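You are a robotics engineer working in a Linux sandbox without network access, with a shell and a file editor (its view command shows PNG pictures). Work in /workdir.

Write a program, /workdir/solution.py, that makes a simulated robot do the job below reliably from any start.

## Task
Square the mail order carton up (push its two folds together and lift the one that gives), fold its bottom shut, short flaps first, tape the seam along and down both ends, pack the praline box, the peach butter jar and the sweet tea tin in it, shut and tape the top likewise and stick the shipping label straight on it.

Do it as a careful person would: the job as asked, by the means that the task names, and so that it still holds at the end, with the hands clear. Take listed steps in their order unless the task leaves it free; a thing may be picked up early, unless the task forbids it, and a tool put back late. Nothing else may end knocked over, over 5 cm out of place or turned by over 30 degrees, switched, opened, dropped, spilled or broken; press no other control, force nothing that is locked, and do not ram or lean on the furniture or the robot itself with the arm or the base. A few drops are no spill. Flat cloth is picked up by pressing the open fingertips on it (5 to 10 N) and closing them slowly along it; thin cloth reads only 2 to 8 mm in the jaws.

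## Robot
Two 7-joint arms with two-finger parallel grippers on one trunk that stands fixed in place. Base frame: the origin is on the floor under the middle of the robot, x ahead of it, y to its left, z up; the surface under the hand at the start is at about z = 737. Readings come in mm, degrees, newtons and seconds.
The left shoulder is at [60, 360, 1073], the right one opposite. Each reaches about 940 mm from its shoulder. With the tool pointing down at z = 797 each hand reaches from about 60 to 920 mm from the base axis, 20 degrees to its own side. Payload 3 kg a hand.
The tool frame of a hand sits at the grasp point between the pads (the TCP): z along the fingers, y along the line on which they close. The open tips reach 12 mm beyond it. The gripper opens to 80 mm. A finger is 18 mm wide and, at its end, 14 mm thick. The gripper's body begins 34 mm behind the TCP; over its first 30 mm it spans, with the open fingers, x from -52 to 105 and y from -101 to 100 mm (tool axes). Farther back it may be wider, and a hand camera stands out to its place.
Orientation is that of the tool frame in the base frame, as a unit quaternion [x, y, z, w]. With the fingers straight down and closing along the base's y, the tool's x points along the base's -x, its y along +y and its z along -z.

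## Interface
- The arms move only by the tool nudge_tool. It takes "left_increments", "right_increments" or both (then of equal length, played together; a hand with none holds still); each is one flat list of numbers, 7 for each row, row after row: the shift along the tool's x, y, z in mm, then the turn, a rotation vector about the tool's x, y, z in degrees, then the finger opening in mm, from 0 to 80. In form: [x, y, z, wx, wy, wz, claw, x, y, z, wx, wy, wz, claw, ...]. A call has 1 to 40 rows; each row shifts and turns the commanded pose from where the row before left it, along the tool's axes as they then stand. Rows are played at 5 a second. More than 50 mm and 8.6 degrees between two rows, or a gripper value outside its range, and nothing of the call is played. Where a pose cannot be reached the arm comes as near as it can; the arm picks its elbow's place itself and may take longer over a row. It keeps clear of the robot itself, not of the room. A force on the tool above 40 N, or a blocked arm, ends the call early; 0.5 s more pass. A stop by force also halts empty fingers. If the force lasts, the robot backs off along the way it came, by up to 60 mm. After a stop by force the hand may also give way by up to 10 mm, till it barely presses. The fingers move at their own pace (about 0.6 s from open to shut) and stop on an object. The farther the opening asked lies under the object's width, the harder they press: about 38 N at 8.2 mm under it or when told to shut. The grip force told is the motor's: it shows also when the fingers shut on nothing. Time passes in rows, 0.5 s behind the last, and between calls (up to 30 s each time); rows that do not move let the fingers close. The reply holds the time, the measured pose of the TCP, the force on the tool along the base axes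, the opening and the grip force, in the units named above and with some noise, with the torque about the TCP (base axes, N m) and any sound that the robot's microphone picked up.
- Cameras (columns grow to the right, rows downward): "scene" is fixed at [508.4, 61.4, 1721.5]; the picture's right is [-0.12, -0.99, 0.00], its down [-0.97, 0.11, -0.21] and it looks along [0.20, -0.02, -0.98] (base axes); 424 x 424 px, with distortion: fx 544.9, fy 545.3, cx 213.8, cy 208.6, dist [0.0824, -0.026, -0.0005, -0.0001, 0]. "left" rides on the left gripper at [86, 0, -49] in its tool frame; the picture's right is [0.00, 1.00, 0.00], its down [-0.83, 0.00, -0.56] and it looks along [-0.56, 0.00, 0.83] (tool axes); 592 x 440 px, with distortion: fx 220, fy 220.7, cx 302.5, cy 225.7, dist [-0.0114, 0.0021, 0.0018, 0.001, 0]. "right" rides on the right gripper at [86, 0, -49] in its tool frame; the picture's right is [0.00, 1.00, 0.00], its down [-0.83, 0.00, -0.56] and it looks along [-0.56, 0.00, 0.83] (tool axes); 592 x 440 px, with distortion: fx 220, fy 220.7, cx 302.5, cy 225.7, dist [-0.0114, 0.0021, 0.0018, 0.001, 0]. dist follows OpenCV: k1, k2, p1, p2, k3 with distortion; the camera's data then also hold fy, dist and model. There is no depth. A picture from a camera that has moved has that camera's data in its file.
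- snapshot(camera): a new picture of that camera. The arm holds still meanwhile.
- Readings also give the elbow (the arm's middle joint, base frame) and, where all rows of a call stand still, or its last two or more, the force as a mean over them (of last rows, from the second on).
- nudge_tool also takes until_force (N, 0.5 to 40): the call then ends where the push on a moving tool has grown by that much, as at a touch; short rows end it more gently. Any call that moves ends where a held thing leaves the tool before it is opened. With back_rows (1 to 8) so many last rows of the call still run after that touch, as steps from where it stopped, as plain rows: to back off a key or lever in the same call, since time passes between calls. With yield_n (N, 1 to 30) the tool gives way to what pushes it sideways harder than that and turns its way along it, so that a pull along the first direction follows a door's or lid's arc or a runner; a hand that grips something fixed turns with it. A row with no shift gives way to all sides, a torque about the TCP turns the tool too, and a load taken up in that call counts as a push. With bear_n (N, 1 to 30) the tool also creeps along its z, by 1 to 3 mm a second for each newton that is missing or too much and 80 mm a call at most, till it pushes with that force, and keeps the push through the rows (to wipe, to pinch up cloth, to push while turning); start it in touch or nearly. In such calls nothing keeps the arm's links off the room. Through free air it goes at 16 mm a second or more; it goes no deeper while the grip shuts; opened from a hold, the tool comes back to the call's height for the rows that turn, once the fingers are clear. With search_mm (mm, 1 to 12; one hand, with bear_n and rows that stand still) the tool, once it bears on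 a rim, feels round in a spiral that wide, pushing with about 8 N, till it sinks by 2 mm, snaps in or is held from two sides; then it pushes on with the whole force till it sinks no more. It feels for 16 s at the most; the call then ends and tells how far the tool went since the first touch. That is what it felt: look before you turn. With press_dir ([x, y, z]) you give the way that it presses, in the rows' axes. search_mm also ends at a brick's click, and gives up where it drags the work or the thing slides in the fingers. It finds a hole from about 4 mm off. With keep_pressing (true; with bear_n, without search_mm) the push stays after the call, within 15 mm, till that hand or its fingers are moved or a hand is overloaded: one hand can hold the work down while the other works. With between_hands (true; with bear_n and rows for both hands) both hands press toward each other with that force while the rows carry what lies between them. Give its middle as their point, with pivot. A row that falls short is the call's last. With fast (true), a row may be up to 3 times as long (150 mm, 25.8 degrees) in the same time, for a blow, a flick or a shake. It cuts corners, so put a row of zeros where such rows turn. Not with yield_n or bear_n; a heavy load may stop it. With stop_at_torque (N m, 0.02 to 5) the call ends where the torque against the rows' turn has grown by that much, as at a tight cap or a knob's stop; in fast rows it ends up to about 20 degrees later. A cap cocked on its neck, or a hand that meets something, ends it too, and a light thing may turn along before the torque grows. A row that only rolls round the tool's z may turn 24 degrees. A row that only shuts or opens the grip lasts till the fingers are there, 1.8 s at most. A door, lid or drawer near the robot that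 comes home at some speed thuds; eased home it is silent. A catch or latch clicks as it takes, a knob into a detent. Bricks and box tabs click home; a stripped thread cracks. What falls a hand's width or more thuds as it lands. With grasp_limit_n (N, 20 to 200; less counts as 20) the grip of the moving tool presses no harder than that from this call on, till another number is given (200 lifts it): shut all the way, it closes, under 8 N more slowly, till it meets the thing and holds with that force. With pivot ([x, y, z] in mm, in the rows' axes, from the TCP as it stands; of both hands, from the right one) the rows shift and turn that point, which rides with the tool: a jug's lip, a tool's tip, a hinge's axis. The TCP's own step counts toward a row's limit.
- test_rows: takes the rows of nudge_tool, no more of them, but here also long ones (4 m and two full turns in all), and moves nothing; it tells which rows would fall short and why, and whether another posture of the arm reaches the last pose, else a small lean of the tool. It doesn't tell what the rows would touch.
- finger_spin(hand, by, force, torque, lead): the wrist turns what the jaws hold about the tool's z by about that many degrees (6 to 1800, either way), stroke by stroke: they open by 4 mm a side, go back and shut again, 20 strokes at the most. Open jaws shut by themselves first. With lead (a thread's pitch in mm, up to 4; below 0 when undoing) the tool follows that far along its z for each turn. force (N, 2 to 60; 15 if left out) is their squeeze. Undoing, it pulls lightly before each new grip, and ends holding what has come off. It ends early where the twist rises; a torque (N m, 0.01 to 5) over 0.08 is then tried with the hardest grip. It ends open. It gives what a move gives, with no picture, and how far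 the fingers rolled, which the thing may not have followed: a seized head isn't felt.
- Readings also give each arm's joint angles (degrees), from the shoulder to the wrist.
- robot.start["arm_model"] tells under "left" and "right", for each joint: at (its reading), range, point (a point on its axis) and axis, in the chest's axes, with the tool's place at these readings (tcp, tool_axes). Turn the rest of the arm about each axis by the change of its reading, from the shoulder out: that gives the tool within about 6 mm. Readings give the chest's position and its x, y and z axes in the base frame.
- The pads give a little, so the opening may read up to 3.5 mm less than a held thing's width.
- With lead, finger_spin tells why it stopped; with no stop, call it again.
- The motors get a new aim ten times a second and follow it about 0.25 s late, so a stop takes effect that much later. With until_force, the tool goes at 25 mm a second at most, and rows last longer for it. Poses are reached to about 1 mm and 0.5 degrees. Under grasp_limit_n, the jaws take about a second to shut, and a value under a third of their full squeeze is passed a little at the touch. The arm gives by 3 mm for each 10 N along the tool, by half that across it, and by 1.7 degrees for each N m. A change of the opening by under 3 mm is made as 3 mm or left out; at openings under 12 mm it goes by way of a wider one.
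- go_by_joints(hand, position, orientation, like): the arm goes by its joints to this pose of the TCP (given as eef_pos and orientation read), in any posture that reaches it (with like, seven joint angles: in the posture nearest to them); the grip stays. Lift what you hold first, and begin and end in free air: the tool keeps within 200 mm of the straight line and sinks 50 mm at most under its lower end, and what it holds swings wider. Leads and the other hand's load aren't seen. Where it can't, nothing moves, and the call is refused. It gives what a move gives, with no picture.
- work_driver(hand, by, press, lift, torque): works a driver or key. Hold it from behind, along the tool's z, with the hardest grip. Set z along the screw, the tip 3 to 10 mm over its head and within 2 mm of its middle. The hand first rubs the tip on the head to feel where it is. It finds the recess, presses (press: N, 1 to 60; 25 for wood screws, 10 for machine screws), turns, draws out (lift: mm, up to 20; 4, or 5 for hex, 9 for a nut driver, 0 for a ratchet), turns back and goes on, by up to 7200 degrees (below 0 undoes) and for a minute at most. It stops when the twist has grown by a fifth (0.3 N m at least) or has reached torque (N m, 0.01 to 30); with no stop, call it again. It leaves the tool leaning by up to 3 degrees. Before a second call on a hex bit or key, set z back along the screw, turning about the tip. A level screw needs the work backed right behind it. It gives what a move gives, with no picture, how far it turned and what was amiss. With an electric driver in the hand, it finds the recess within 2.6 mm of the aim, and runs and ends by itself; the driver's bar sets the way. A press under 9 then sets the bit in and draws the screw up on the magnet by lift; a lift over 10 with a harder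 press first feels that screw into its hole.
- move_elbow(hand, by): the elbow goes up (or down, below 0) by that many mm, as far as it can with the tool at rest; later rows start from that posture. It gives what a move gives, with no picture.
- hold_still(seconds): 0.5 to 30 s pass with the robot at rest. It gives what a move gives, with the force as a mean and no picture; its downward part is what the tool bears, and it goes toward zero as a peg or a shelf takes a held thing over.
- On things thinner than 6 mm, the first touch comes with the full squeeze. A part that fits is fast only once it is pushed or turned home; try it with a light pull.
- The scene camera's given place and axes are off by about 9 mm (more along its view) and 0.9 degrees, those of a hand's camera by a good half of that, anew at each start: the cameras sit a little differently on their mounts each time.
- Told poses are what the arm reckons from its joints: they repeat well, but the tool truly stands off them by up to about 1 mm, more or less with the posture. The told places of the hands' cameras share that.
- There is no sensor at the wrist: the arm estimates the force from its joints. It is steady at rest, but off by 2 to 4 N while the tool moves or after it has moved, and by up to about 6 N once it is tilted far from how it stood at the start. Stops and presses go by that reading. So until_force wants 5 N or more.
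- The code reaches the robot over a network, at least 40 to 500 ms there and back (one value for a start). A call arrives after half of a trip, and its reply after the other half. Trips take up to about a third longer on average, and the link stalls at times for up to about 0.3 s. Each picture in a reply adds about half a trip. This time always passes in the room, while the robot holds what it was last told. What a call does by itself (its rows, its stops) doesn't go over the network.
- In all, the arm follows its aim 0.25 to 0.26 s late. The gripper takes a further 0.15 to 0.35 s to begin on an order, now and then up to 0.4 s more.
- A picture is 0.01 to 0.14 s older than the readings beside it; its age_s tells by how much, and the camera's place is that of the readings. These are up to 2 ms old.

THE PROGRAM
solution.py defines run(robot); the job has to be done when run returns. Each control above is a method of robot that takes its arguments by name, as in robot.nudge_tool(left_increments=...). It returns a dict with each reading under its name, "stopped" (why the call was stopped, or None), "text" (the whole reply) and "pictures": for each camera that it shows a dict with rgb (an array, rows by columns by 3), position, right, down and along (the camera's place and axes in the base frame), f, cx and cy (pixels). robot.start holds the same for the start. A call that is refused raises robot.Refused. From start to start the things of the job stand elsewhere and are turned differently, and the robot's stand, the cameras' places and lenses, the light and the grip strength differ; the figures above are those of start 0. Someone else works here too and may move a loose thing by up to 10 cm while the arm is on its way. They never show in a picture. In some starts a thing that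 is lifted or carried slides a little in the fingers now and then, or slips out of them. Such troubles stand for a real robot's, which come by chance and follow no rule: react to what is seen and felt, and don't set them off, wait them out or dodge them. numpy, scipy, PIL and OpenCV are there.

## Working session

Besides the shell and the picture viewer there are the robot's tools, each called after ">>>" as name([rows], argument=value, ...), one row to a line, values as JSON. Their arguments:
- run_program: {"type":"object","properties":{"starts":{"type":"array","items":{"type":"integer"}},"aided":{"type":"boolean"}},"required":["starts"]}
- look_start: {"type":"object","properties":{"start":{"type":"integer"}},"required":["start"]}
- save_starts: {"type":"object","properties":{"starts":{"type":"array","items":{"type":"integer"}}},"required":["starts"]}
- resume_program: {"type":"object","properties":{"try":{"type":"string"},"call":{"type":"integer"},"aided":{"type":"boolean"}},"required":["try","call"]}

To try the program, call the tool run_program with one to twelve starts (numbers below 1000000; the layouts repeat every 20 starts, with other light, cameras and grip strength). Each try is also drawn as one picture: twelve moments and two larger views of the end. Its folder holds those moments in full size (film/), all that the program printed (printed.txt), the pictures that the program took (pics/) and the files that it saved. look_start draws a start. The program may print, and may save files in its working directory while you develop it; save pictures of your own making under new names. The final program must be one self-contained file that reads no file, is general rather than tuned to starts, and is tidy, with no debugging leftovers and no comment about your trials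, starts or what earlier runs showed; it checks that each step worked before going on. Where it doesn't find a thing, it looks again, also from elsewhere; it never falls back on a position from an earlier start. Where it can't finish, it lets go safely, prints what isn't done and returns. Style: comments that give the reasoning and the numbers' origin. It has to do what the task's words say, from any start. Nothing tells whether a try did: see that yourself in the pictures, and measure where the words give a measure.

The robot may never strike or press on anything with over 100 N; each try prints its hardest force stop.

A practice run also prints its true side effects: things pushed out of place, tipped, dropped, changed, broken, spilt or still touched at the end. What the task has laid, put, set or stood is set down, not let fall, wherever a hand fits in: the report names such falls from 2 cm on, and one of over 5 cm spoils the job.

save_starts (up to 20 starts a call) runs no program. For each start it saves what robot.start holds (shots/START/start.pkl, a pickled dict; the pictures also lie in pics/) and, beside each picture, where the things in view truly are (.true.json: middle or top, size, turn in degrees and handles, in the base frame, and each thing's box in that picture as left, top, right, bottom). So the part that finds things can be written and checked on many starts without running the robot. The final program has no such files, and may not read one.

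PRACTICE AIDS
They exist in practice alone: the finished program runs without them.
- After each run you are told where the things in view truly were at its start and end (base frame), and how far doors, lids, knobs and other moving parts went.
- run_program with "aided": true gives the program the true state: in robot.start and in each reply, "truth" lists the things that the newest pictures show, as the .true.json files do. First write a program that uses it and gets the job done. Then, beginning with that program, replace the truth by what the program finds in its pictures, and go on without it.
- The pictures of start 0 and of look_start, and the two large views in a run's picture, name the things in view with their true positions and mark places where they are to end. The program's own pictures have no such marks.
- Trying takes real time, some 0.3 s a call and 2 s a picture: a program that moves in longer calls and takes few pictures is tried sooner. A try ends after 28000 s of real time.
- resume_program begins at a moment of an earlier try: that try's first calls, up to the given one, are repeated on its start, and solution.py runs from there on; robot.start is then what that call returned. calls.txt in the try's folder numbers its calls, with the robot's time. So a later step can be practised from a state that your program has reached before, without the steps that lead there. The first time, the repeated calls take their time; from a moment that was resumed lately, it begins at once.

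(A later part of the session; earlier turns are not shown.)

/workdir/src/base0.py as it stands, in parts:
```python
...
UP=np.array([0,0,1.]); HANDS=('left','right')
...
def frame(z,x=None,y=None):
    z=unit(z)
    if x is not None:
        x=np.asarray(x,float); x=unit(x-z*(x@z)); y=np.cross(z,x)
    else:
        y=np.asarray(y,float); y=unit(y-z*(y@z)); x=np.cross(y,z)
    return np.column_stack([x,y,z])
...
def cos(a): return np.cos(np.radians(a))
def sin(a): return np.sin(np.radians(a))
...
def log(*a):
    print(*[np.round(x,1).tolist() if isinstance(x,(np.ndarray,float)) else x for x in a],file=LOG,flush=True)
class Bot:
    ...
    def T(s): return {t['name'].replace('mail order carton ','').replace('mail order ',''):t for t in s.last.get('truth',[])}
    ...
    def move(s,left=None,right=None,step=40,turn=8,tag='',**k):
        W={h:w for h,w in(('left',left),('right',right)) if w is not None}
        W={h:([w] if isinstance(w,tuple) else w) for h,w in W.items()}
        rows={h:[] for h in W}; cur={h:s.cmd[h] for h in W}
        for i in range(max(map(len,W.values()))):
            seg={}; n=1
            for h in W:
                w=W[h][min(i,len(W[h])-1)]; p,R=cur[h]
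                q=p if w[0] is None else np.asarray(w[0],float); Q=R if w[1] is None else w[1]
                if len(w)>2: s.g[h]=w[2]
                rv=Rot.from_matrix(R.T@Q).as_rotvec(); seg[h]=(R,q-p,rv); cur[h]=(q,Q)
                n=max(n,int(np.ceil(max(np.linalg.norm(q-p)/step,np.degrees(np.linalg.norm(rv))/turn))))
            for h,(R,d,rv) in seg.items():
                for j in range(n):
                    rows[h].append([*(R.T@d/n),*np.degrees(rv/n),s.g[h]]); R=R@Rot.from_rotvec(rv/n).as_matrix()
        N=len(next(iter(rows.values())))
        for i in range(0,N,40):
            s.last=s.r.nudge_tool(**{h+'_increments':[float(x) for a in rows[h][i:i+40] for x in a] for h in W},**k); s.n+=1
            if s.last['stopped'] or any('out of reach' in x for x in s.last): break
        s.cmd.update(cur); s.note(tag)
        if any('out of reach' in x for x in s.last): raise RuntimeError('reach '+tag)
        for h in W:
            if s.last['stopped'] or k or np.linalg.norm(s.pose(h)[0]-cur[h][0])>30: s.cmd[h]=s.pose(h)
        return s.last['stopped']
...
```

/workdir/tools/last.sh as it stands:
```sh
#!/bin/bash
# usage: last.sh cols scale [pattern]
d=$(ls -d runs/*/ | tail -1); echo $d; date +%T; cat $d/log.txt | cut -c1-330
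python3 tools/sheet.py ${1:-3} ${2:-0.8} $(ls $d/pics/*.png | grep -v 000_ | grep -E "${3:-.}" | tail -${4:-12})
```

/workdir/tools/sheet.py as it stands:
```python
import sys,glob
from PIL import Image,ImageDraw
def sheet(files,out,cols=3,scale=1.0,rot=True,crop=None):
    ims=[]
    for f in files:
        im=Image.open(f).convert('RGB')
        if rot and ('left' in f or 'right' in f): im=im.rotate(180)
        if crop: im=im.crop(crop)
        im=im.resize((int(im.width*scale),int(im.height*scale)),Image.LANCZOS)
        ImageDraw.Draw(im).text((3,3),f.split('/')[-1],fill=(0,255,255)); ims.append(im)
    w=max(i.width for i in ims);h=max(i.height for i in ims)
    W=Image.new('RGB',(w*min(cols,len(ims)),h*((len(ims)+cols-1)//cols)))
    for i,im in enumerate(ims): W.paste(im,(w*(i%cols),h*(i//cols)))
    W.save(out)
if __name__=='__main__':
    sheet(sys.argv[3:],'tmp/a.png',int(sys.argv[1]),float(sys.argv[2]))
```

```bash
cd /workdir; tools/last.sh 3 0.75
```

```text
runs/010_start1/
22:12:38
#1  t3.1 l: e[0.1,0.1,-0.2] F[0,2,0] w49.9 r: e[0.5,0.1,0.4] F[-1,1,-1] w49.9 wall 2/178 b[0 ? 0 0] t[0 ? 0 0] ton [709,-55,744] y-94 t0 
#2  t5.2 l: e[0.7,0.1,-0.1] F[0,1,1] w49.9 r: e[0.6,0.5,1.2] F[1,-2,0] w49.9 wall 2/178 b[0 ? 0 0] t[0 ? 0 0] ton [709,-55,744] y-94 t0 
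#3 squeeze t8.3 l: e[4.3,13.5,-0.7] F[4,24,3] w49.9 r: e[-0.7,-13.1,0.6] F[-2,-26,3] w49.9 wall 2/178 b[0 ? 0 0] t[0 ? 0 0] ton [711,-55,744] y-94 t0 
#4 arc8 t10.2 l: e[4.3,13.2,-0.7] F[4,24,2] w49.9 r: e[-0.3,-13.4,-1.3] F[-2,-26,-1] w49.9 wall 2/178 b[0 ? 0 0] t[0 ? 0 0] ton [711,-55,748] y-94 t2 
#5 arc16 t12.2 l: e[4.4,12.8,-0.7] F[2,25,1] w49.9 r: e[0.4,-14.3,-0.1] F[-3,-28,0] w49.9 wall 2/178 b[0 ? 0 0] t[0 ? 0 0] ton [711,-54,754] y-94 t6 
#6 arc30 t14.1 l: e[4.3,13.5,-0.8] F[2,26,1] w49.9 r: e[0.7,-15.2,2.1] F[-4,-30,3] w49.9 wall 2/178 b[0 ? 0 0] t[0 ? 0 0] ton [712,-49,764] y-94 t11 
#7 arc48 t16.2 l: e[5.0,16.8,-0.8] F[1,0,-1] w49.9 r: e[1.3,-17.9,3.5] F[0,1,0] w49.9 wall 2/178 b[0 ? -0 0] t[0 ? -0 0] ton [713,-43,752] y-94 t3 {'stopped': 'row 6 (right hand): the force on the to', 'stops so far': '1, the hardest at 40 N'}
#8 drag t19.1 l: e[0.7,0.8,0.1] F[1,1,0] w49.9 r: e[1.0,-1.8,0.8] F[0,0,-2] w49.9 wall 2/178 b[0 ? 0 0] t[0 ? 0 0] ton [698,-57,744] y-86 t0 {'stops so far': '1, the hardest at 40 N'}
#9 back t21.0 l: e[0.6,0.8,0.1] F[1,0,-1] w49.9 r: e[0.8,-1.3,1.0] F[1,2,0] w49.9 wall 2/178 b[0 ? 0 0] t[0 ? 0 0] ton [698,-57,744] y-86 t0 {'stops so far': '1, the hardest at 40 N'}
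#10 off t23.9 l: e[0.5,0.8,0.1] F[2,0,0] w49.9 r: e[1.1,-1.2,0.5] F[-1,0,0] w49.9 wall 2/178 b[0 ? 0 0] t[0 ? 0 0] ton [698,-57,744] y-86 t0 {'stops so far': '1, the hardest at 40 N'}
#11  t25.4 l: e[-0.1,1.5,-0.1] F[0,2,-1] w49.9 r: e[1.1,-1.0,0.5] F[-1,0,-1] w49.9 wall 2/178 b[0 ? 0 0] t[0 ? 0 0] ton [698,-57,744] y-86 t0 {'stops so far': '1, the hardest at 40 N'}
#12  t31.7 l: e[0.8,1.2,0.1] F[-2,-1,2] w30.1 r: e[0.9,-1.2,0.6] F[0,0,-2] w49.9 wall 2/178 b[0 ? 0 0] t[0 ? 0 0] ton [698,-57,744] y-86 t0 {'stops so far': '1, the hardest at 40 N'}
#15  t33.9 l: e[-48.8,3.8,-2.4] F[-6,-2,2] w19.5 r: e[1.3,-1.2,0.7] F[0,-1,-1] w49.9 wall 2/178 b[0 ? 0 0] t[0 ? 0 0] {'stopped': 'row 5 (left hand): the force on the too', 'stops so far': '2, the hardest at 53 N'}
#16 grip t35.6 l: e[-0.2,0.0,-0.3] F[-8,-2,0] w0.0 r: e[0.8,-1.3,0.6] F[0,0,0] w49.9 wall 2/178 b[0 ? 0 0] t[0 ? 0 0] {'stops so far': '2, the hardest at 53 N'}
#18  t37.0 l: e[-0.2,0.0,-0.3] F[-8,-2,0] w0.0 r: e[1.1,-2.4,1.7] F[-2,0,-1] w49.9 wall 2/178 b[0 ? 0 0] t[0 ? 0 0] {'stops so far': '2, the hardest at 53 N'}
#19 arc45 t39.1 l: e[-0.2,0.0,-0.3] F[-7,-2,0] w0.0 r: e[1.3,-1.6,0.9] F[-2,-2,-1] w49.9 wall 2/178 b[0 ? 0 0] t[0 ? 0 0] {'stops so far': '2, the hardest at 53 N'}
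#20 arc70 t41.3 l: e[-0.2,0.0,-0.3] F[-7,-2,0] w0.0 r: e[1.4,-1.0,1.0] F[0,-2,-1] w49.9 wall 2/178 b[0 ? 0 0] t[0 ? 0 0] {'stops so far': '2, the hardest at 53 N'}
#21 arc90 t43.4 l: e[-0.2,0.0,-0.3] F[-7,-2,0] w0.0 r: e[1.4,-1.8,0.7] F[0,-3,1] w49.9 wall 2/178 b[0 ? 0 0] t[0 ? 0 0] {'stops so far': '2, the hardest at 53 N'}
#22 arc110 t45.5 l: e[-0.2,0.0,-0.3] F[-7,-2,0] w0.0 r: e[1.9,-1.9,0.9] F[0,-3,0] w49.9 wall 2/178 b[0 ? 0 0] t[0 ? 0 0] {'stops so far': '2, the hardest at 53 N'}
#24 back t49.3 l: e[-0.2,0.0,-0.3] F[-7,-1,0] w0.0 r: e[1.3,-1.4,0.5] F[-1,0,1] w49.9 wall 2/178 b[0 ? 0 0] t[0 ? 0 0] {'stops so far': '2, the hardest at 53 N'}
#25 wait t55.0 l: e[-0.2,0.0,-0.3] F[-7,-2,0] w0.0 r: e[1.3,-1.4,0.6] F[-1,0,1] w49.9 wall 2/178 b[0 ? 0 0] t[0 ? 0 0] {'stops so far': '2, the hardest at 53 N'}
#26 wait t70.7 l: e[-0.2,0.0,-0.3] F[-7,-2,0] w0.0 r: e[1.3,-1.4,0.6] F[-1,0,1] w49.9 wall 2/178 b[0 ? 0 0] t[0 ? 0 0] {'stops so far': '2, the hardest at 53 N'}
```

View /workdir/tmp/a.png

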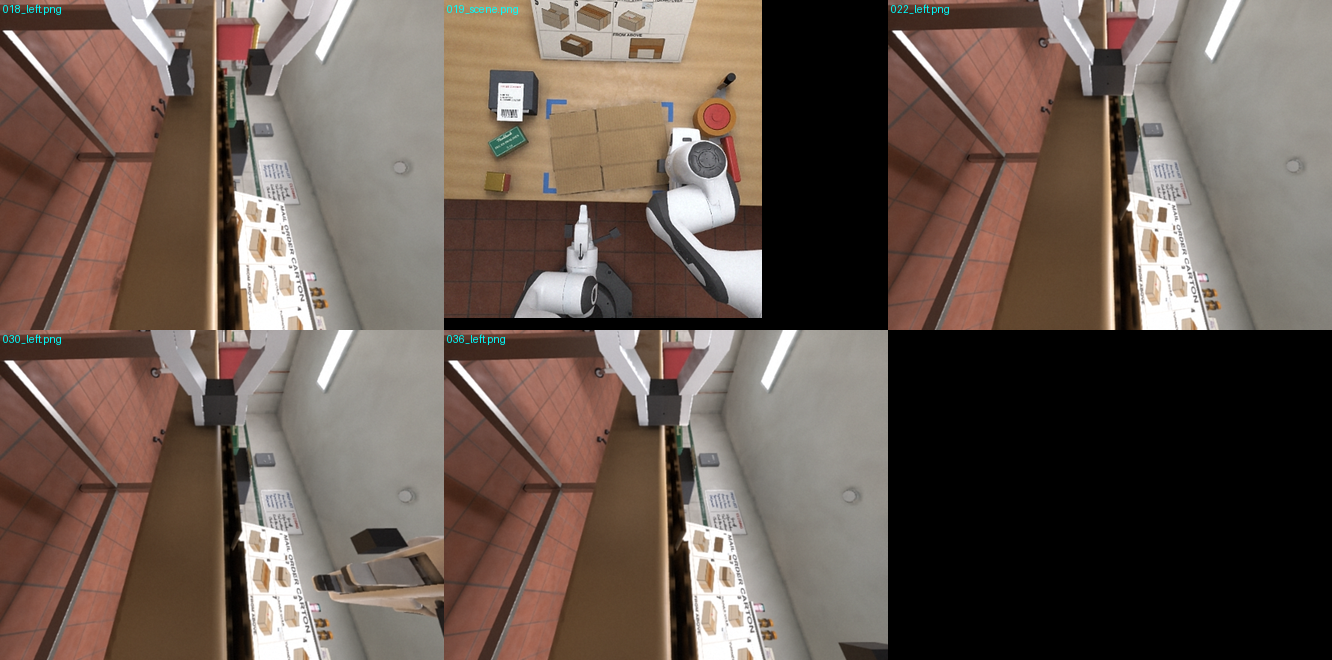

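```bash
cd /workdir; python3 - <<'E'
s=open('/workdir/src/base0.py').read()
s=s.replace("raise RuntimeError('reach '+tag)\n","raise RuntimeError('reach '+tag)\n        if s.last['stopped'] and 'until_force' not in k: raise RuntimeError(s.last['stopped'])\n")
open('/workdir/src/base0.py','w').write(s)
E
cat > exp/e9.py <<'E'
def run(robot):
    b=Bot(robot); T=b.T(); C=T['carton']
    z0=C['foot_top_z'][0]
    side=np.array([-8.7,0,12.])
    def L(q,lean=0):
        R=frame(-UP*cos(lean)+u*sin(lean),x=-u); return (q-R@side,R,w)
    def Rr(q,lean=0):
        R=frame(-UP*cos(lean)-u*sin(lean),x=u); return (q-R@side,R,w)
    first=True
    for w,ll,hl,lr,hr in((50,0,1,0,2),(50,10,3.5,0,2),(50,10,3.5,-15,2),(50,10,3.5,10,5),(50,10,3.5,10,8),(50,4,2,4,2),(50,4,2,-10,2),(50,0,1,10,5),(0,0,1,0,2),(0,10,3.5,0,2)):
        C=b.T()['carton']; c=np.array(C['centre']); c[2]=z0; u=np.array([cos(C['yaw']),sin(C['yaw']),0]); v=np.cross(UP,u)
        P=lambda a,bb,z:c+a*u+bb*v+z*UP
        if first: b.move(left=L(P(-105,0,100),ll),right=Rr(P(245,0,100),lr)); first=False
        b.move(left=L(P(-104,0,hl),ll),right=Rr(P(246,0,hr),lr),step=20,tag='x')
        log('----',w,ll,hl,lr,hr)
        s=15; o=2.5*(lr<0)
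        b.move(left=L(P(-100+s,0,hl),ll),right=Rr(P(240-s+o,0,hr),lr),step=3,tag='squeeze')
        b.move(left=L(P(-100+s,0,hl),ll),right=Rr(P(240-s+o,0,hr+12),lr),step=1.5,tag='lift')
        b.move(left=[L(P(-100+s,0,hl),ll),L(P(-104,0,hl),ll)],right=[Rr(P(240-s+o,0,hr),lr),Rr(P(246,0,hr),lr)],step=4,tag='x')
E
cat src/base0.py exp/e9.py > solution.py; python3 tools/mock.py 1
```

```text
mock done 83
```

>>> run_program(starts=[3], aided=true)

```text
start 3: the program ran to its end; ended at 84 s after 41 calls; force stops 0; side effects: none; picture: runs/011_start3/film.png
truly, at the start (base frame, mm): mail order carton middle [730.0, 55.0, 732.0], turned -87.0 degrees; praline box middle [730.0, 305.0, 750.0], turned 59.0 degrees; mail order carton inside top [686.0, 52.0, 804.0], turned -87.0 degrees; peach butter jar middle [663.0, -269.0, 763.0], turned -77.0 degrees; sweet tea tin middle [623.0, 329.0, 764.0], turned -46.0 degrees; shipping label middle [829.0, 266.0, 805.0], turned -87.0 degrees; mail order carton back bottom flap middle [652.0, -90.0, 741.0], turned to 0.0 degrees (shut 90.0, open 0.0); mail order carton back wall middle [738.0, -85.0, 741.0], turned to 178.0 degrees (shut 90.0, open 0.0); red tape gun middle [805.0, -328.0, 759.0], turned 13.0 degrees; mail order carton back top flap middle [824.0, -80.0, 741.0], turned to 0.0 degrees (shut 90.0, open 0.0); mail order carton left bottom flap middle [646.0, 80.0, 738.0], turned to 0.0 degrees (shut 90.0, open 0.0); mail order carton front bottom flap middle [644.0, 50.0, 732.0], turned to 0.0 degrees (shut 90.0, open 0.0); mail order carton left wall middle [729.0, 85.0, 738.0], turned to 2.0 degrees (shut 90.0, open 0.0); label feeder middle [860.0, 267.0, 768.0], turned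 -87.0 degrees; mail order carton front top flap middle [816.0, 60.0, 732.0], turned to 0.0 degrees (shut 90.0, open 0.0)
truly, at the end (base frame, mm): mail order carton middle [733.0, 50.0, 732.0], turned -87.0 degrees; praline box middle [730.0, 305.0, 750.0], turned 59.0 degrees; mail order carton inside top [688.0, 48.0, 804.0], turned -87.0 degrees; peach butter jar middle [663.0, -269.0, 763.0], turned -77.0 degrees; sweet tea tin middle [623.0, 329.0, 764.0], turned -46.0 degrees; shipping label middle [829.0, 266.0, 805.0], turned -87.0 degrees; mail order carton left wall middle [731.0, 80.0, 738.0], turned to 2.0 degrees (shut 90.0, open 0.0); mail order carton right wall middle [741.0, -120.0, 734.0], turned to 2.0 degrees (shut 90.0, open 0.0); mail order carton back wall middle [739.0, -90.0, 741.0], turned to 178.0 degrees (shut 90.0, open 0.0); mail order carton left bottom flap middle [649.0, 76.0, 738.0], turned to 0.0 degrees (shut 90.0, open 0.0); mail order carton right top flap middle [823.0, -116.0, 734.0], turned to -0.0 degrees (shut 90.0, open 0.0); mail order carton left top flap middle [813.0, 84.0, 738.0], turned to 0.0 degrees (shut 90.0, open 0.0); mail order carton right bottom flap middle [658.0, -124.0, 734.0], turned to -0.0 degrees (shut 90.0, open 0.0); mail order carton front bottom flap middle [646.0, 46.0, 732.0], turned to 0.1 degrees (shut 90.0, open 0.0); red tape gun middle [805.0, -328.0, 759.0], turned 13.0 degrees; mail order carton back top flap middle [825.0, -86.0, 741.0], turned to 0.0 degrees (shut 90.0, open 0.0)
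truly, parts that move: mail order carton back bottom flap turns from 90 (shut) to 0 (open) degrees: 0 at the start, 0 to 0 on the way, 0 at the end; mail order carton back wall turns from 90 (shut) to 0 (open) degrees: 178 at the start, 172.7 to 178 on the way, 178 at the end; mail order carton back top flap turns from 90 (shut) to 0 (open) degrees: 0 at the start, 0 to 0 on the way, 0 at the end; mail order carton left bottom flap turns from 90 (shut) to 0 (open) degrees: 0 at the start, 0 to 0 on the way, 0 at the end; mail order carton front bottom flap turns from 90 (shut) to 0 (open) degrees: 0 at the start, 0 to 0.1 on the way, 0.1 at the end; mail order carton left wall turns from 90 (shut) to 0 (open) degrees: 2 at the start, 2 to 7.3 on the way, 2 at the end; mail order carton front top flap turns from 90 (shut) to 0 (open) degrees: 0 at the start, 0 to 0 on the way, 0 at the end; mail order carton left top flap turns from 90 (shut) to 0 (open) degrees: 0 at the start, 0 to 0 on the way, 0 at the end
```

```bash
cd /workdir; d=$(ls -d runs/*/ | tail -1); grep -v ' x t' $d/log.txt | sed 's/b\[.*t\[[^]]*\]//'
```

```text
#1  t3.1 l: e[0.6,0.1,-0.3] F[0,-2,-2] w50.0 r: e[0.1,-0.9,-0.6] F[-1,-1,0] w50.0 wall 2/178  ton [730,55,732] y-87 t0 
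---- 50 0 1 0 2
#3 squeeze t7.0 l: e[1.7,13.6,0.6] F[-3,24,4] w50.1 r: e[2.3,-15.7,-0.3] F[0,-27,2] w50.1 wall 2/178  ton [732,54,732] y-87 t0 
#4 lift t9.3 l: e[2.0,13.8,0.5] F[-2,24,4] w50.1 r: e[2.1,-14.9,-1.1] F[1,-26,0] w50.0 wall 7/173  ton [732,54,732] y-87 t0 
---- 50 10 3.5 0 2
#7 squeeze t15.0 l: e[1.3,13.6,-0.1] F[-2,22,2] w50.3 r: e[2.3,-15.4,-0.8] F[1,-26,2] w50.1 wall 2/178  ton [732,54,732] y-87 t0 
#8 lift t17.2 l: e[1.3,13.6,-0.1] F[-2,22,3] w50.1 r: e[2.3,-14.8,-1.3] F[1,-24,1] w50.0 wall 7/173  ton [732,53,732] y-87 t0 
---- 50 10 3.5 -15 2
#11 squeeze t22.9 l: e[2.2,14.3,-0.1] F[-2,24,2] w49.8 r: e[2.2,-15.0,-0.6] F[4,-25,4] w50.0 wall 2/178  ton [732,53,732] y-87 t0 
#12 lift t25.1 l: e[2.1,14.3,-0.1] F[-2,24,2] w49.8 r: e[1.8,-14.7,-2.3] F[1,-24,0] w50.0 wall 6/174  ton [732,53,732] y-87 t0 
---- 50 10 3.5 10 5
#15 squeeze t31.2 l: e[2.1,14.1,-0.0] F[-1,24,1] w49.8 r: e[2.3,-14.8,-0.7] F[1,-26,-1] w50.0 wall 2/178  ton [732,53,732] y-87 t0 
#16 lift t33.4 l: e[2.0,14.1,-0.0] F[-2,24,1] w49.8 r: e[2.3,-14.6,-1.4] F[1,-25,-1] w50.0 wall 2/178  ton [732,53,735] y-87 t2 
---- 50 10 3.5 10 8
#19 squeeze t38.9 l: e[2.1,14.4,0.1] F[-3,26,3] w50.3 r: e[2.7,-14.7,-0.5] F[0,-27,0] w50.1 wall 2/178  ton [732,52,732] y-87 t0 
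#20 lift t41.1 l: e[2.0,14.4,0.1] F[-3,25,2] w50.0 r: e[2.7,-13.7,0.4] F[3,-24,-1] w49.8 wall 7/173  ton [732,52,732] y-87 t0 
---- 50 4 2 4 2
#23 squeeze t46.9 l: e[2.2,14.1,-0.1] F[-4,25,4] w50.0 r: e[2.0,-15.0,-0.4] F[0,-26,4] w49.8 wall 2/178  ton [733,51,732] y-87 t0 
#24 lift t49.1 l: e[2.6,14.3,-0.2] F[-2,25,4] w50.0 r: e[1.9,-14.7,-1.9] F[2,-24,0] w49.8 wall 2/178  ton [733,52,735] y-87 t2 
---- 50 4 2 -10 2
#27 squeeze t54.7 l: e[1.2,14.7,-0.4] F[-4,26,6] w50.1 r: e[1.7,-13.9,-1.4] F[1,-24,2] w50.0 wall 2/178  ton [732,51,732] y-87 t0 
#28 lift t56.9 l: e[1.3,14.6,-0.4] F[-4,25,6] w50.1 r: e[1.8,-13.4,-1.5] F[2,-23,0] w50.0 wall 2/178  ton [732,51,735] y-87 t2 
---- 50 0 1 10 5
#31 squeeze t62.8 l: e[2.5,14.2,-0.3] F[-2,25,3] w50.0 r: e[2.5,-14.6,-0.6] F[0,-28,-1] w50.0 wall 2/178  ton [733,51,732] y-87 t0 
#32 lift t65.0 l: e[2.5,14.4,-0.3] F[-2,25,3] w50.0 r: e[2.7,-13.9,-0.4] F[1,-26,-2] w50.0 wall 2/178  ton [733,51,736] y-87 t2 
---- 0 0 1 0 2
#35 squeeze t71.2 l: e[2.7,14.5,-0.6] F[-2,25,2] w0.0 r: e[2.6,-15.1,-0.2] F[0,-27,2] w0.0 wall 2/178  ton [732,50,732] y-87 t0 
#36 lift t73.4 l: e[2.7,14.5,-0.6] F[-2,25,2] w0.0 r: e[2.1,-14.3,-0.9] F[2,-28,-1] w0.0 wall 7/173  ton [732,50,732] y-87 t0 
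---- 0 10 3.5 0 2
#39 squeeze t79.3 l: e[2.8,14.9,-0.3] F[-3,24,5] w0.0 r: e[1.6,-14.6,-1.6] F[1,-26,0] w0.0 wall 2/178  ton [732,50,733] y-87 t0 
#40 lift t81.5 l: e[2.8,14.9,-0.3] F[-2,24,4] w0.0 r: e[2.3,-13.6,-1.1] F[1,-26,-1] w0.0 wall 7/173  ton [733,50,733] y-87 t0 
```

```bash
cd /workdir && ls && ls exp tools src runs 2>/dev/null | head -80 && cat src/base0.py
```

```text
exp
pics
runs
shots
solution.py
src
start0
tmp
tools
exp:
e1.py
e2.py
e3.py
e4.py
e5.py
e6.py
e7.py
e8.py
e9.py

runs:
002_start0
003_start1
004_start1
005_start1
006_start1
007_start1
008_start1
009_start1
010_start1
011_start3

src:
base0.py

tools:
last.sh
mock.py
sheet.py
tab.py
vis.py
import numpy as np, cv2, pickle
from scipy.spatial.transform import Rotation as Rot
UP=np.array([0,0,1.]); HANDS=('left','right')
def unit(v):
    v=np.asarray(v,float); return v/np.linalg.norm(v)
def frame(z,x=None,y=None):
    z=unit(z)
    if x is not None:
        x=np.asarray(x,float); x=unit(x-z*(x@z)); y=np.cross(z,x)
    else:
        y=np.asarray(y,float); y=unit(y-z*(y@z)); x=np.cross(y,z)
    return np.column_stack([x,y,z])
def rot(axis,deg): return Rot.from_rotvec(unit(axis)*np.radians(deg)).as_matrix()
def cos(a): return np.cos(np.radians(a))
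def sin(a): return np.sin(np.radians(a))
LOG=open('log.txt','w')
def log(*a):
    print(*[np.round(x,1).tolist() if isinstance(x,(np.ndarray,float)) else x for x in a],file=LOG,flush=True)
class Bot:
    def __init__(s,robot):
        s.r=robot; s.last=robot.start; s.n=0
        s.g={h:(0 if robot.start[h+'_grip_force']>5 else min(80,max(0,robot.start[h+'_grip_width']))) for h in HANDS}
        s.cmd={h:s.pose(h) for h in HANDS}; s.hist=[]
    def pose(s,h): return np.array(s.last[h+'_eef_pos'],float),Rot.from_quat(s.last[h+'_orientation']).as_matrix()
    def F(s,h): return np.array(s.last[h+'_contact_force'])
    def T(s): return {t['name'].replace('mail order carton ','').replace('mail order ',''):t for t in s.last.get('truth',[])}
    def state(s):
        T=s.T(); g=lambda k:('%.0f'%T[k]['now'] if k in T else '?')
        o='wall %s/%s'%(g('left wall'),g('back wall'))
        for e in('bottom','top'): o+=' %s[%s]'%(e[0],' '.join(g(f'{w} {e} flap') for w in('left','right','front','back')))
        for k in ('carton',)+getattr(s,'watch',()):
            if k in T: o+=' %s %s y%.0f t%.0f'%(k[-3:],np.int_(T[k]['centre']).tolist(),T[k]['yaw'],T[k]['tilt'])
        return o
    def note(s,tag,hs=HANDS):
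        o=f"#{s.n} {tag} t{s.last['time_s']} "
        for h in hs:
            o+=f"{h[0]}: e{np.round(s.pose(h)[0]-s.cmd[h][0],1).tolist()} F{np.int_(np.round(s.F(h))).tolist()} w{s.last[h+'_grip_width']} "
        extra={k:(v[11:50] if k=='stopped' else v) for k,v in s.last.items() if not(k.startswith('stopped in') or k.startswith(('left_','right_','chest')) or 'joints allow' in k or k in('text','time_s','truth','pictures','arm_model')) and v}
        log((o+s.state()).replace(', ',','),str(extra)[:150] if extra else '')
        s.hist.append((tag,{k:v for k,v in s.last.items() if k!='pictures'})); pickle.dump(s.hist,open('hist.pkl','wb'))
    def move(s,left=None,right=None,step=40,turn=8,tag='',**k):
        W={h:w for h,w in(('left',left),('right',right)) if w is not None}
        W={h:([w] if isinstance(w,tuple) else w) for h,w in W.items()}
        rows={h:[] for h in W}; cur={h:s.cmd[h] for h in W}
        for i in range(max(map(len,W.values()))):
            seg={}; n=1
            for h in W:
                w=W[h][min(i,len(W[h])-1)]; p,R=cur[h]
                q=p if w[0] is None else np.asarray(w[0],float); Q=R if w[1] is None else w[1]
                if len(w)>2: s.g[h]=w[2]
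                rv=Rot.from_matrix(R.T@Q).as_rotvec(); seg[h]=(R,q-p,rv); cur[h]=(q,Q)
                n=max(n,int(np.ceil(max(np.linalg.norm(q-p)/step,np.degrees(np.linalg.norm(rv))/turn))))
            for h,(R,d,rv) in seg.items():
                for j in range(n):
                    rows[h].append([*(R.T@d/n),*np.degrees(rv/n),s.g[h]]); R=R@Rot.from_rotvec(rv/n).as_matrix()
        N=len(next(iter(rows.values())))
        for i in range(0,N,40):
            s.last=s.r.nudge_tool(**{h+'_increments':[float(x) for a in rows[h][i:i+40] for x in a] for h in W},**k); s.n+=1
            if s.last['stopped'] or any('out of reach' in x for x in s.last): break
        s.cmd.update(cur); s.note(tag)
        if any('out of reach' in x for x in s.last): raise RuntimeError('reach '+tag)
        if s.last['stopped'] and 'until_force' not in k: raise RuntimeError(s.last['stopped'])
        for h in W:
            if s.last['stopped'] or k or np.linalg.norm(s.pose(h)[0]-cur[h][0])>30: s.cmd[h]=s.pose(h)
        return s.last['stopped']
    def grip(s,h,w,**k): return s.move(**{h:[(None,None,w)]*3},tag='grip',**k)
    def wait(s,t): s.last=s.r.hold_still(seconds=t); s.n+=1; s.note('wait')
    def snap(s,*cs):
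        for c in cs: r=s.r.snapshot(camera=c); s.n+=1
        return r
    def joints(s,h,p,R,like=None):
        k={} if like is None else dict(like=[float(x) for x in like])
        s.last=s.r.go_by_joints(hand=h,position=[float(x) for x in p],orientation=Rot.from_matrix(R).as_quat().tolist(),**k); s.n+=1
        s.cmd[h]=(np.asarray(p,float),R); s.note('joints')
    def look(s,h,cam,at,up=(0,0,1)):
        a=unit(np.subtract(at,cam)); d=np.asarray(up,float); d=unit(d-a*(a@d)); r=np.cross(d,a)
        C=np.column_stack([r,d,a]); Ct=np.array([[0,1,0],[-.8267,0,-.5627],[-.5627,0,.8267]]).T
        R=Rot.from_matrix(C@Ct.T).as_matrix(); p=np.asarray(cam)-R@[86,0,-49]
        s.move(**{h:(p,R)},tag='look'); return s.snap(h)
```

```bash
cd /workdir && cat exp/e8.py && cat exp/e7.py && cat tools/last.sh
```

```text
def run(robot):
    b=Bot(robot); T=b.T(); C=T['carton']
    c=np.array(C['centre']); c[2]=C['foot_top_z'][0]; u=np.array([cos(C['yaw']),sin(C['yaw']),0]); v=np.cross(UP,u)
    P=lambda a,bb,z:c+a*u+bb*v+z*UP
    side=np.array([-9,0,3.])
    def L(q,lean=0):
        R=frame(-UP*cos(lean)-u*sin(lean),x=-u); return (q-R@side,R,50)
    def Rr(q,lean=0):
        R=frame(-UP*cos(lean)+u*sin(lean),x=u); return (q-R@side,R,50)
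    b.move(left=L(P(-110,0,150)),right=Rr(P(250,0,150),15))
    b.move(left=L(P(-110,0,10)),right=Rr(P(250,0,10.5),15),step=20)
    b.move(left=L(P(-100+14,0,10)),right=Rr(P(240-14,0,10.5),15),step=2,tag='squeeze')
    def both(ts,dv=0):
        l=[];r=[]
        for t,s in ts:
            l.append(L(P(-100+s,dv,10))); r.append(Rr(P(100+140*cos(t)-s,dv,5.5+140*sin(t)),np.interp(t,[10,25],[15,0])))
        return dict(left=l,right=r)
    sq=lambda t:np.interp(t,[2,15,27,39,50],[14,13,10,6,4])
    for a,e in((2,8),(8,16),(16,30),(30,48)):
        b.move(**both([(t,sq(t)) for t in np.linspace(a,e,7)[1:]]),tag=f'arc{e}')
    b.move(**both([(48,4)],-60),step=6,tag='drag')
    b.move(**both([(t,np.interp(t,[28,48],[0,4])) for t in np.linspace(48,28,7)[1:]],-60),tag='back')
    b.move(**both([(28,-10)],-60),step=1,tag='off')
    b.move(left=L(P(-130,-60,150)))
    c=c-60*v
    if 'MOCK' not in globals(): c[:2]=b.T()['carton']['centre'][:2]
    RP=frame(v,x=u)
    b.move(left=[(P(-100,-200,150),frame(v-UP+.5*u,x=UP),30),(P(0,-170,2),RP,30)])
    b.snap('left','scene')
    b.move(left=(P(0,-112,2),RP,20),step=8); b.grip('left',0); b.snap('left')
    arc=lambda t:Rr(P(103+140*cos(t),0,140*sin(t)-5))
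    b.move(right=Rr(P(115+140*cos(28),0,140*sin(28)-15)))
    for a,e in((24,45),(45,70),(70,90),(90,110)):
        b.move(right=[arc(t) for t in np.linspace(a,e,8)[1:]],tag=f'arc{e}')
    b.snap('left')
    b.move(right=[arc(t) for t in np.linspace(110,65,15)[1:]],tag='back')
    b.wait(5); b.wait(15); b.snap('left')
def run(robot):
    b=Bot(robot); b.watch=('red tape gun',); T=b.T(); C=T['carton']
    c=np.array(C['centre']); c[2]=C['foot_top_z'][0]; u=np.array([cos(C['yaw']),sin(C['yaw']),0]); v=np.cross(UP,u)
    P=lambda a,bb,z:c+a*u+bb*v+z*UP
    g=np.array([739,-444,772.]); X=np.array([cos(6),sin(6),0]); Y=np.cross(UP,X)
    be=30
    gp=g-38*X-17*Y; RG=frame(-UP*cos(be)+X*sin(be),x=X)
    roller=RG.T@(g+141.5*X-50.5*Y-gp)
    RL=frame(-UP*cos(15)+u*sin(15),x=-u)
    b.move(right=[(gp+200*UP-100*X,frame(-UP,x=-Y),60),(gp+120*UP,RG,60)],left=(P(0,-40,150),RL,60)); log(b.last['right_joint angles'])
    b.move(right=(gp+15*UP,RG,60),left=(P(0,-40,40),RL,60),step=20)
    b.move(right=(gp-6*UP,RG,60),step=2,until_force=6)
    roller=RG.T@(g+141.5*X-50.5*Y-b.cmd['right'][0]); gp=b.cmd['right'][0]; log(gp-g)
    b.grip('right',0); b.snap('right')
    b.move(left=(P(0,-40,10),RL),until_force=8,step=3)
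    b.move(left=(b.cmd['left'][0]-5*UP,RL))
    b.move(right=(gp+30*UP,RG),step=5); b.wait(1); log(b.last['right_ft_torque'])
    b.move(right=(gp+220*UP-50*X,RG),step=20)
    def G(q,a):
        Xg=v*cos(a)-UP*sin(a); R=frame(-u*cos(be)+Xg*sin(be),x=Xg); return (q-R@roller,R)
    b.move(right=G(P(170,40,100),45),turn=6); b.wait(1); log(b.last['right_ft_torque'],b.last['right_joint angles'])
    b.move(right=G(P(170,40,40),45)); b.snap('left','scene','right')
    b.move(right=G(P(170,40,10),45),until_force=6,step=2,tag='touch'); log(b.last['right_ft_torque'])
    q=b.cmd['right'][0]+b.cmd['right'][1]@roller; log('roller z',q-c)
    for i in range(3):
        q=q-4*UP; b.move(right=G(q,45),step=2,tag='press'); log(b.last['right_ft_torque'])
    for d in(10,30,60,100):
        b.move(right=G(q-d*v,45),step=4,tag=f'drag{d}'); log(b.last['right_ft_torque'])
    b.snap('left','scene')
    for d in(10,20,40):
        b.move(right=G(q-(100+d)*v+d*UP,45),step=4,tag=f'up{d}'); log(b.last['right_ft_torque'])
    b.snap('left','scene')
#!/bin/bash
# usage: last.sh cols scale [pattern]
d=$(ls -d runs/*/ | tail -1); echo $d; date +%T; cat $d/log.txt | cut -c1-330
python3 tools/sheet.py ${1:-3} ${2:-0.8} $(ls $d/pics/*.png | grep -v 000_ | grep -E "${3:-.}" | tail -${4:-12})
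```

```bash
cd /workdir && cat tools/mock.py && cat tools/vis.py tools/tab.py
```

```text
"""kinematic stand-in: checks reach only"""
import sys,pickle,json,os,numpy as np
from scipy.spatial.transform import Rotation as Rot
sys.path.insert(0,'/workdir/tools')
def rodr(a,t):
    K=np.array([[0,-a[2],a[1]],[a[2],0,-a[0]],[-a[1],a[0],0]]); return np.eye(3)+np.sin(t)*K+(1-np.cos(t))*K@K
class Arm:
    def __init__(s,m):
        s.at=np.radians(m['at']); s.ax=np.array(m['axis']); s.ax/=np.linalg.norm(s.ax,axis=1)[:,None]; s.pt=np.array(m['point'])+[0,0,1073.]
        s.lo,s.hi=np.radians(m['range']).T; s.tcp=np.array(m['tcp'])+[0,0,1073.]; s.R=Rot.from_matrix(np.array(m['tool_axes']).T).as_matrix()
    def fk(s,q):
        R=np.eye(3); t=np.zeros(3); A=[];P=[]
        for i in range(7):
            A.append(R@s.ax[i]); P.append(R@s.pt[i]+t); Q=rodr(s.ax[i],q[i]-s.at[i]); t=t+R@(s.pt[i]-Q@s.pt[i]); R=R@Q
        return R@s.tcp+t,R@s.R,np.array(A),np.array(P)
    def ik(s,q,p,R,it=25,null=.04):
        q=q.copy()
        for k in range(it):
            x,Q,A,P=s.fk(q); e=np.r_[(p-x)/300,Rot.from_matrix(R@Q.T).as_rotvec()]
            if k>2 and np.linalg.norm(e)<1e-4: break
            J=np.vstack([np.cross(A,x-P).T/300,A.T])
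            m=np.minimum(q-s.lo,s.hi-q); w=np.clip(m/.25,.01,1); Jp=(w[:,None]*J.T)@np.linalg.inv((J*w)@J.T+1e-4*np.eye(6))
            dq=Jp@e
            if k<2:
                g=np.exp(-(q-s.lo)/.3)-np.exp(-(s.hi-q)/.3); g[2]-=.15*q[2]; dq+=null*(np.eye(7)-np.linalg.pinv(J)@J)@g*4
            dq*=min(1,.3/abs(dq).max()) if abs(dq).max()>0 else 1
            q=np.clip(q+dq,s.lo,s.hi); q[3]=max(q[3],np.radians(27))
        x,Q,A,P=s.fk(q); return q,np.linalg.norm(p-x),np.degrees(Rot.from_matrix(R@Q.T).magnitude())
ST=pickle.load(open('/workdir/shots/0/start.pkl','rb')); ARM={h:Arm(ST['arm_model'][h]) for h in('left','right')}
class Mock:
    class Refused(Exception): pass
    def __init__(s,start):
        s.start=start; s.q={h:np.radians(start[h+'_joint angles']) for h in ARM}; s.w={h:start[h+'_grip_width'] for h in ARM}; s.t=0
        s.cmd={h:(np.array(start[h+'_eef_pos']),Rot.from_quat(start[h+'_orientation']).as_matrix()) for h in ARM}
    def reply(s,**k):
        r=dict(stopped=None,time_s=round(s.t,1),text='',truth=s.start.get('truth',[]),pictures=s.start.get('pictures',{}),**k)
        for h in ARM:
            p,R=s.cmd[h]
            r.update({h+'_eef_pos':p.tolist(),h+'_orientation':Rot.from_matrix(R).as_quat().tolist(),h+'_contact_force':[0,0,0],h+'_ft_torque':[0,0,0],h+'_grip_width':s.w[h],h+'_grip_force':0,h+'_joint angles':np.round(np.degrees(s.q[h])).tolist(),h+'_elbow':ARM[h].fk(s.q[h])[3][3].tolist()})
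        return r
    def nudge_tool(s,**k):
        ex={}
        for h in ARM:
            rows=np.reshape(k.get(h+'_increments',[]),(-1,7))
            for i,r in enumerate(rows):
                assert np.linalg.norm(r[:3])<=50 and np.linalg.norm(r[3:6])<=8.6
                p,R=s.cmd[h]; p=p+R@r[:3]; R=R@Rot.from_rotvec(np.radians(r[3:6])).as_matrix(); s.cmd[h]=(p,R); s.w[h]=r[6]
                s.q[h],e,a=ARM[h].ik(s.q[h],p,R)
                if e>2 or a>1: ex[h+' MOCK short']=f'row {i} {e:.0f}mm {a:.0f}deg'
            if len(rows): n=len(rows)
        s.t+=n*.2+.7
        return s.reply(**ex)
    def go_by_joints(s,hand,position,orientation,like=None):
        p=np.array(position); R=Rot.from_quat(orientation).as_matrix()
        s.q[hand],e,a=ARM[hand].ik(np.radians(like) if like else s.q[hand],p,R,200); s.cmd[hand]=(p,R)
        return s.reply(**({'MOCK short':e} if e>2 or a>1 else {}))
    def snapshot(s,camera): return s.reply()
    def hold_still(s,seconds): return s.reply()
    def move_elbow(s,**k): return s.reply()
if __name__=='__main__':
    os.chdir('/workdir')
    if len(sys.argv)>2:
        H=pickle.load(open(f'runs/{sys.argv[1]}/hist.pkl','rb')); calls={int(l.split()[0]):float(l.split()[1]) for l in open(f'runs/{sys.argv[1]}/calls.txt')}
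        t=calls[int(sys.argv[2])]; st=[r for g,r in H if r['time_s']<=t+.06][-1]
    else:
        from tab import truth
        n=int(sys.argv[1])%20; st=pickle.load(open(f'shots/{n}/start.pkl','rb')); st['truth']=list(truth(n).values())
    src=open('solution.py').read(); os.chdir('tmp'); G={'MOCK':True}; exec(compile(src,'/workdir/solution.py','exec'),G)
    def note(s,tag,hs=None):
        ex={k:v for k,v in s.last.items() if 'MOCK' in k}
        m=min(np.degrees(np.minimum(s.r.q[h]-ARM[h].lo,ARM[h].hi-s.r.q[h])).min() for h in ARM)
        if ex or m<8 or os.environ.get('V'): print(s.n,tag,*[np.int_(s.last[h+'_joint angles']).tolist() for h in ARM],ex or '')
    G['Bot'].note=note
    m=Mock(st); G['run'](m); print('mock done',round(m.t))
import numpy as np, json, cv2
from PIL import Image
def load(png):
    d=json.load(open(png[:-4]+'.json')); d={k:(np.array(v,float) if isinstance(v,list) else v) for k,v in d.items()}
    d['rgb']=np.array(Image.open(png).convert('RGB')); return d
def project(c,P):
    d=np.asarray(P,float)-c['position']; z=d@c['along']; z=np.where(z>1,z,np.nan); x=d@c['right']/z; y=d@c['down']/z
    k1,k2,p1,p2,k3=c['dist']; r=x*x+y*y; k=1+r*(k1+r*(k2+r*k3))
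    return np.stack([c['f']*(x*k+2*p1*x*y+p2*(r+2*x*x))+c['cx'],c['fy']*(y*k+p1*(r+2*y*y)+2*p2*x*y)+c['cy']],-1)
def ray(c,uv):
    K=np.array([[c['f'],0,c['cx']],[0,c['fy'],c['cy']],[0,0,1]])
    n=cv2.undistortPoints(np.array(uv,float).reshape(-1,1,2),K,np.array(c['dist'],float)).reshape(-1,2)
    d=n[:,:1]*c['right']+n[:,1:]*c['down']+c['along']; return d/np.linalg.norm(d,axis=1)[:,None]
def plane(c,o,ex,ey,xr,yr,s=2):
    X,Y=np.meshgrid(np.arange(xr[0],xr[1],1/s),np.arange(yr[1],yr[0],-1/s))
    uv=np.nan_to_num(project(c,o+X[...,None]*ex+Y[...,None]*ey),nan=-9).astype(np.float32)
    return cv2.remap(c['rgb'],uv[...,0],uv[...,1],cv2.INTER_CUBIC)
def grid(im,xr,yr,s,g=20):
    im=im.copy()
    for x in range(int(np.ceil(xr[0]/g))*g,xr[1],g):
        i=int((x-xr[0])*s); im[::4,i]=(0,0,255); cv2.putText(im,str(x),(i,10),0,.33,(0,0,0))
    for y in range(int(np.floor(yr[0]/g))*g+g,yr[1],g):
        j=int((yr[1]-y)*s); im[j,::4]=(0,0,255); cv2.putText(im,str(y),(0,j),0,.33,(0,0,0))
    return im
import json,pickle,numpy as np
def truth(s):
    T={}
    for c in ('scene','left','right'):
        for t in json.load(open(f'shots/{s}/pics/000_{c}.true.json'))['things']: T[t['name'].replace('mail order carton ','')]=t
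    return T
if __name__=='__main__':
  for s in range(4,20):
    T=truth(s); st=pickle.load(open(f'shots/{s}/start.pkl','rb'))
    print('==',s,np.int_(st['left_eef_pos']),np.int_(st['right_eef_pos']),np.int_(st['pictures']['scene']['position']),st['pictures']['left']['f'],T['praline box']['foot_top_z'][0])
    o=''
    for n,t in T.items():
        if 'size' in t and n!='inside': o+=f"{n.split()[-1]}{[int(x) for x in t.get('centre',t.get('top'))][:2]}y{t['yaw']:.0f} "
    print(o.replace(', ',','))
  for k,v in truth(1).items(): 
    v.pop('box',0);v.pop('name'); print(k,v)
```

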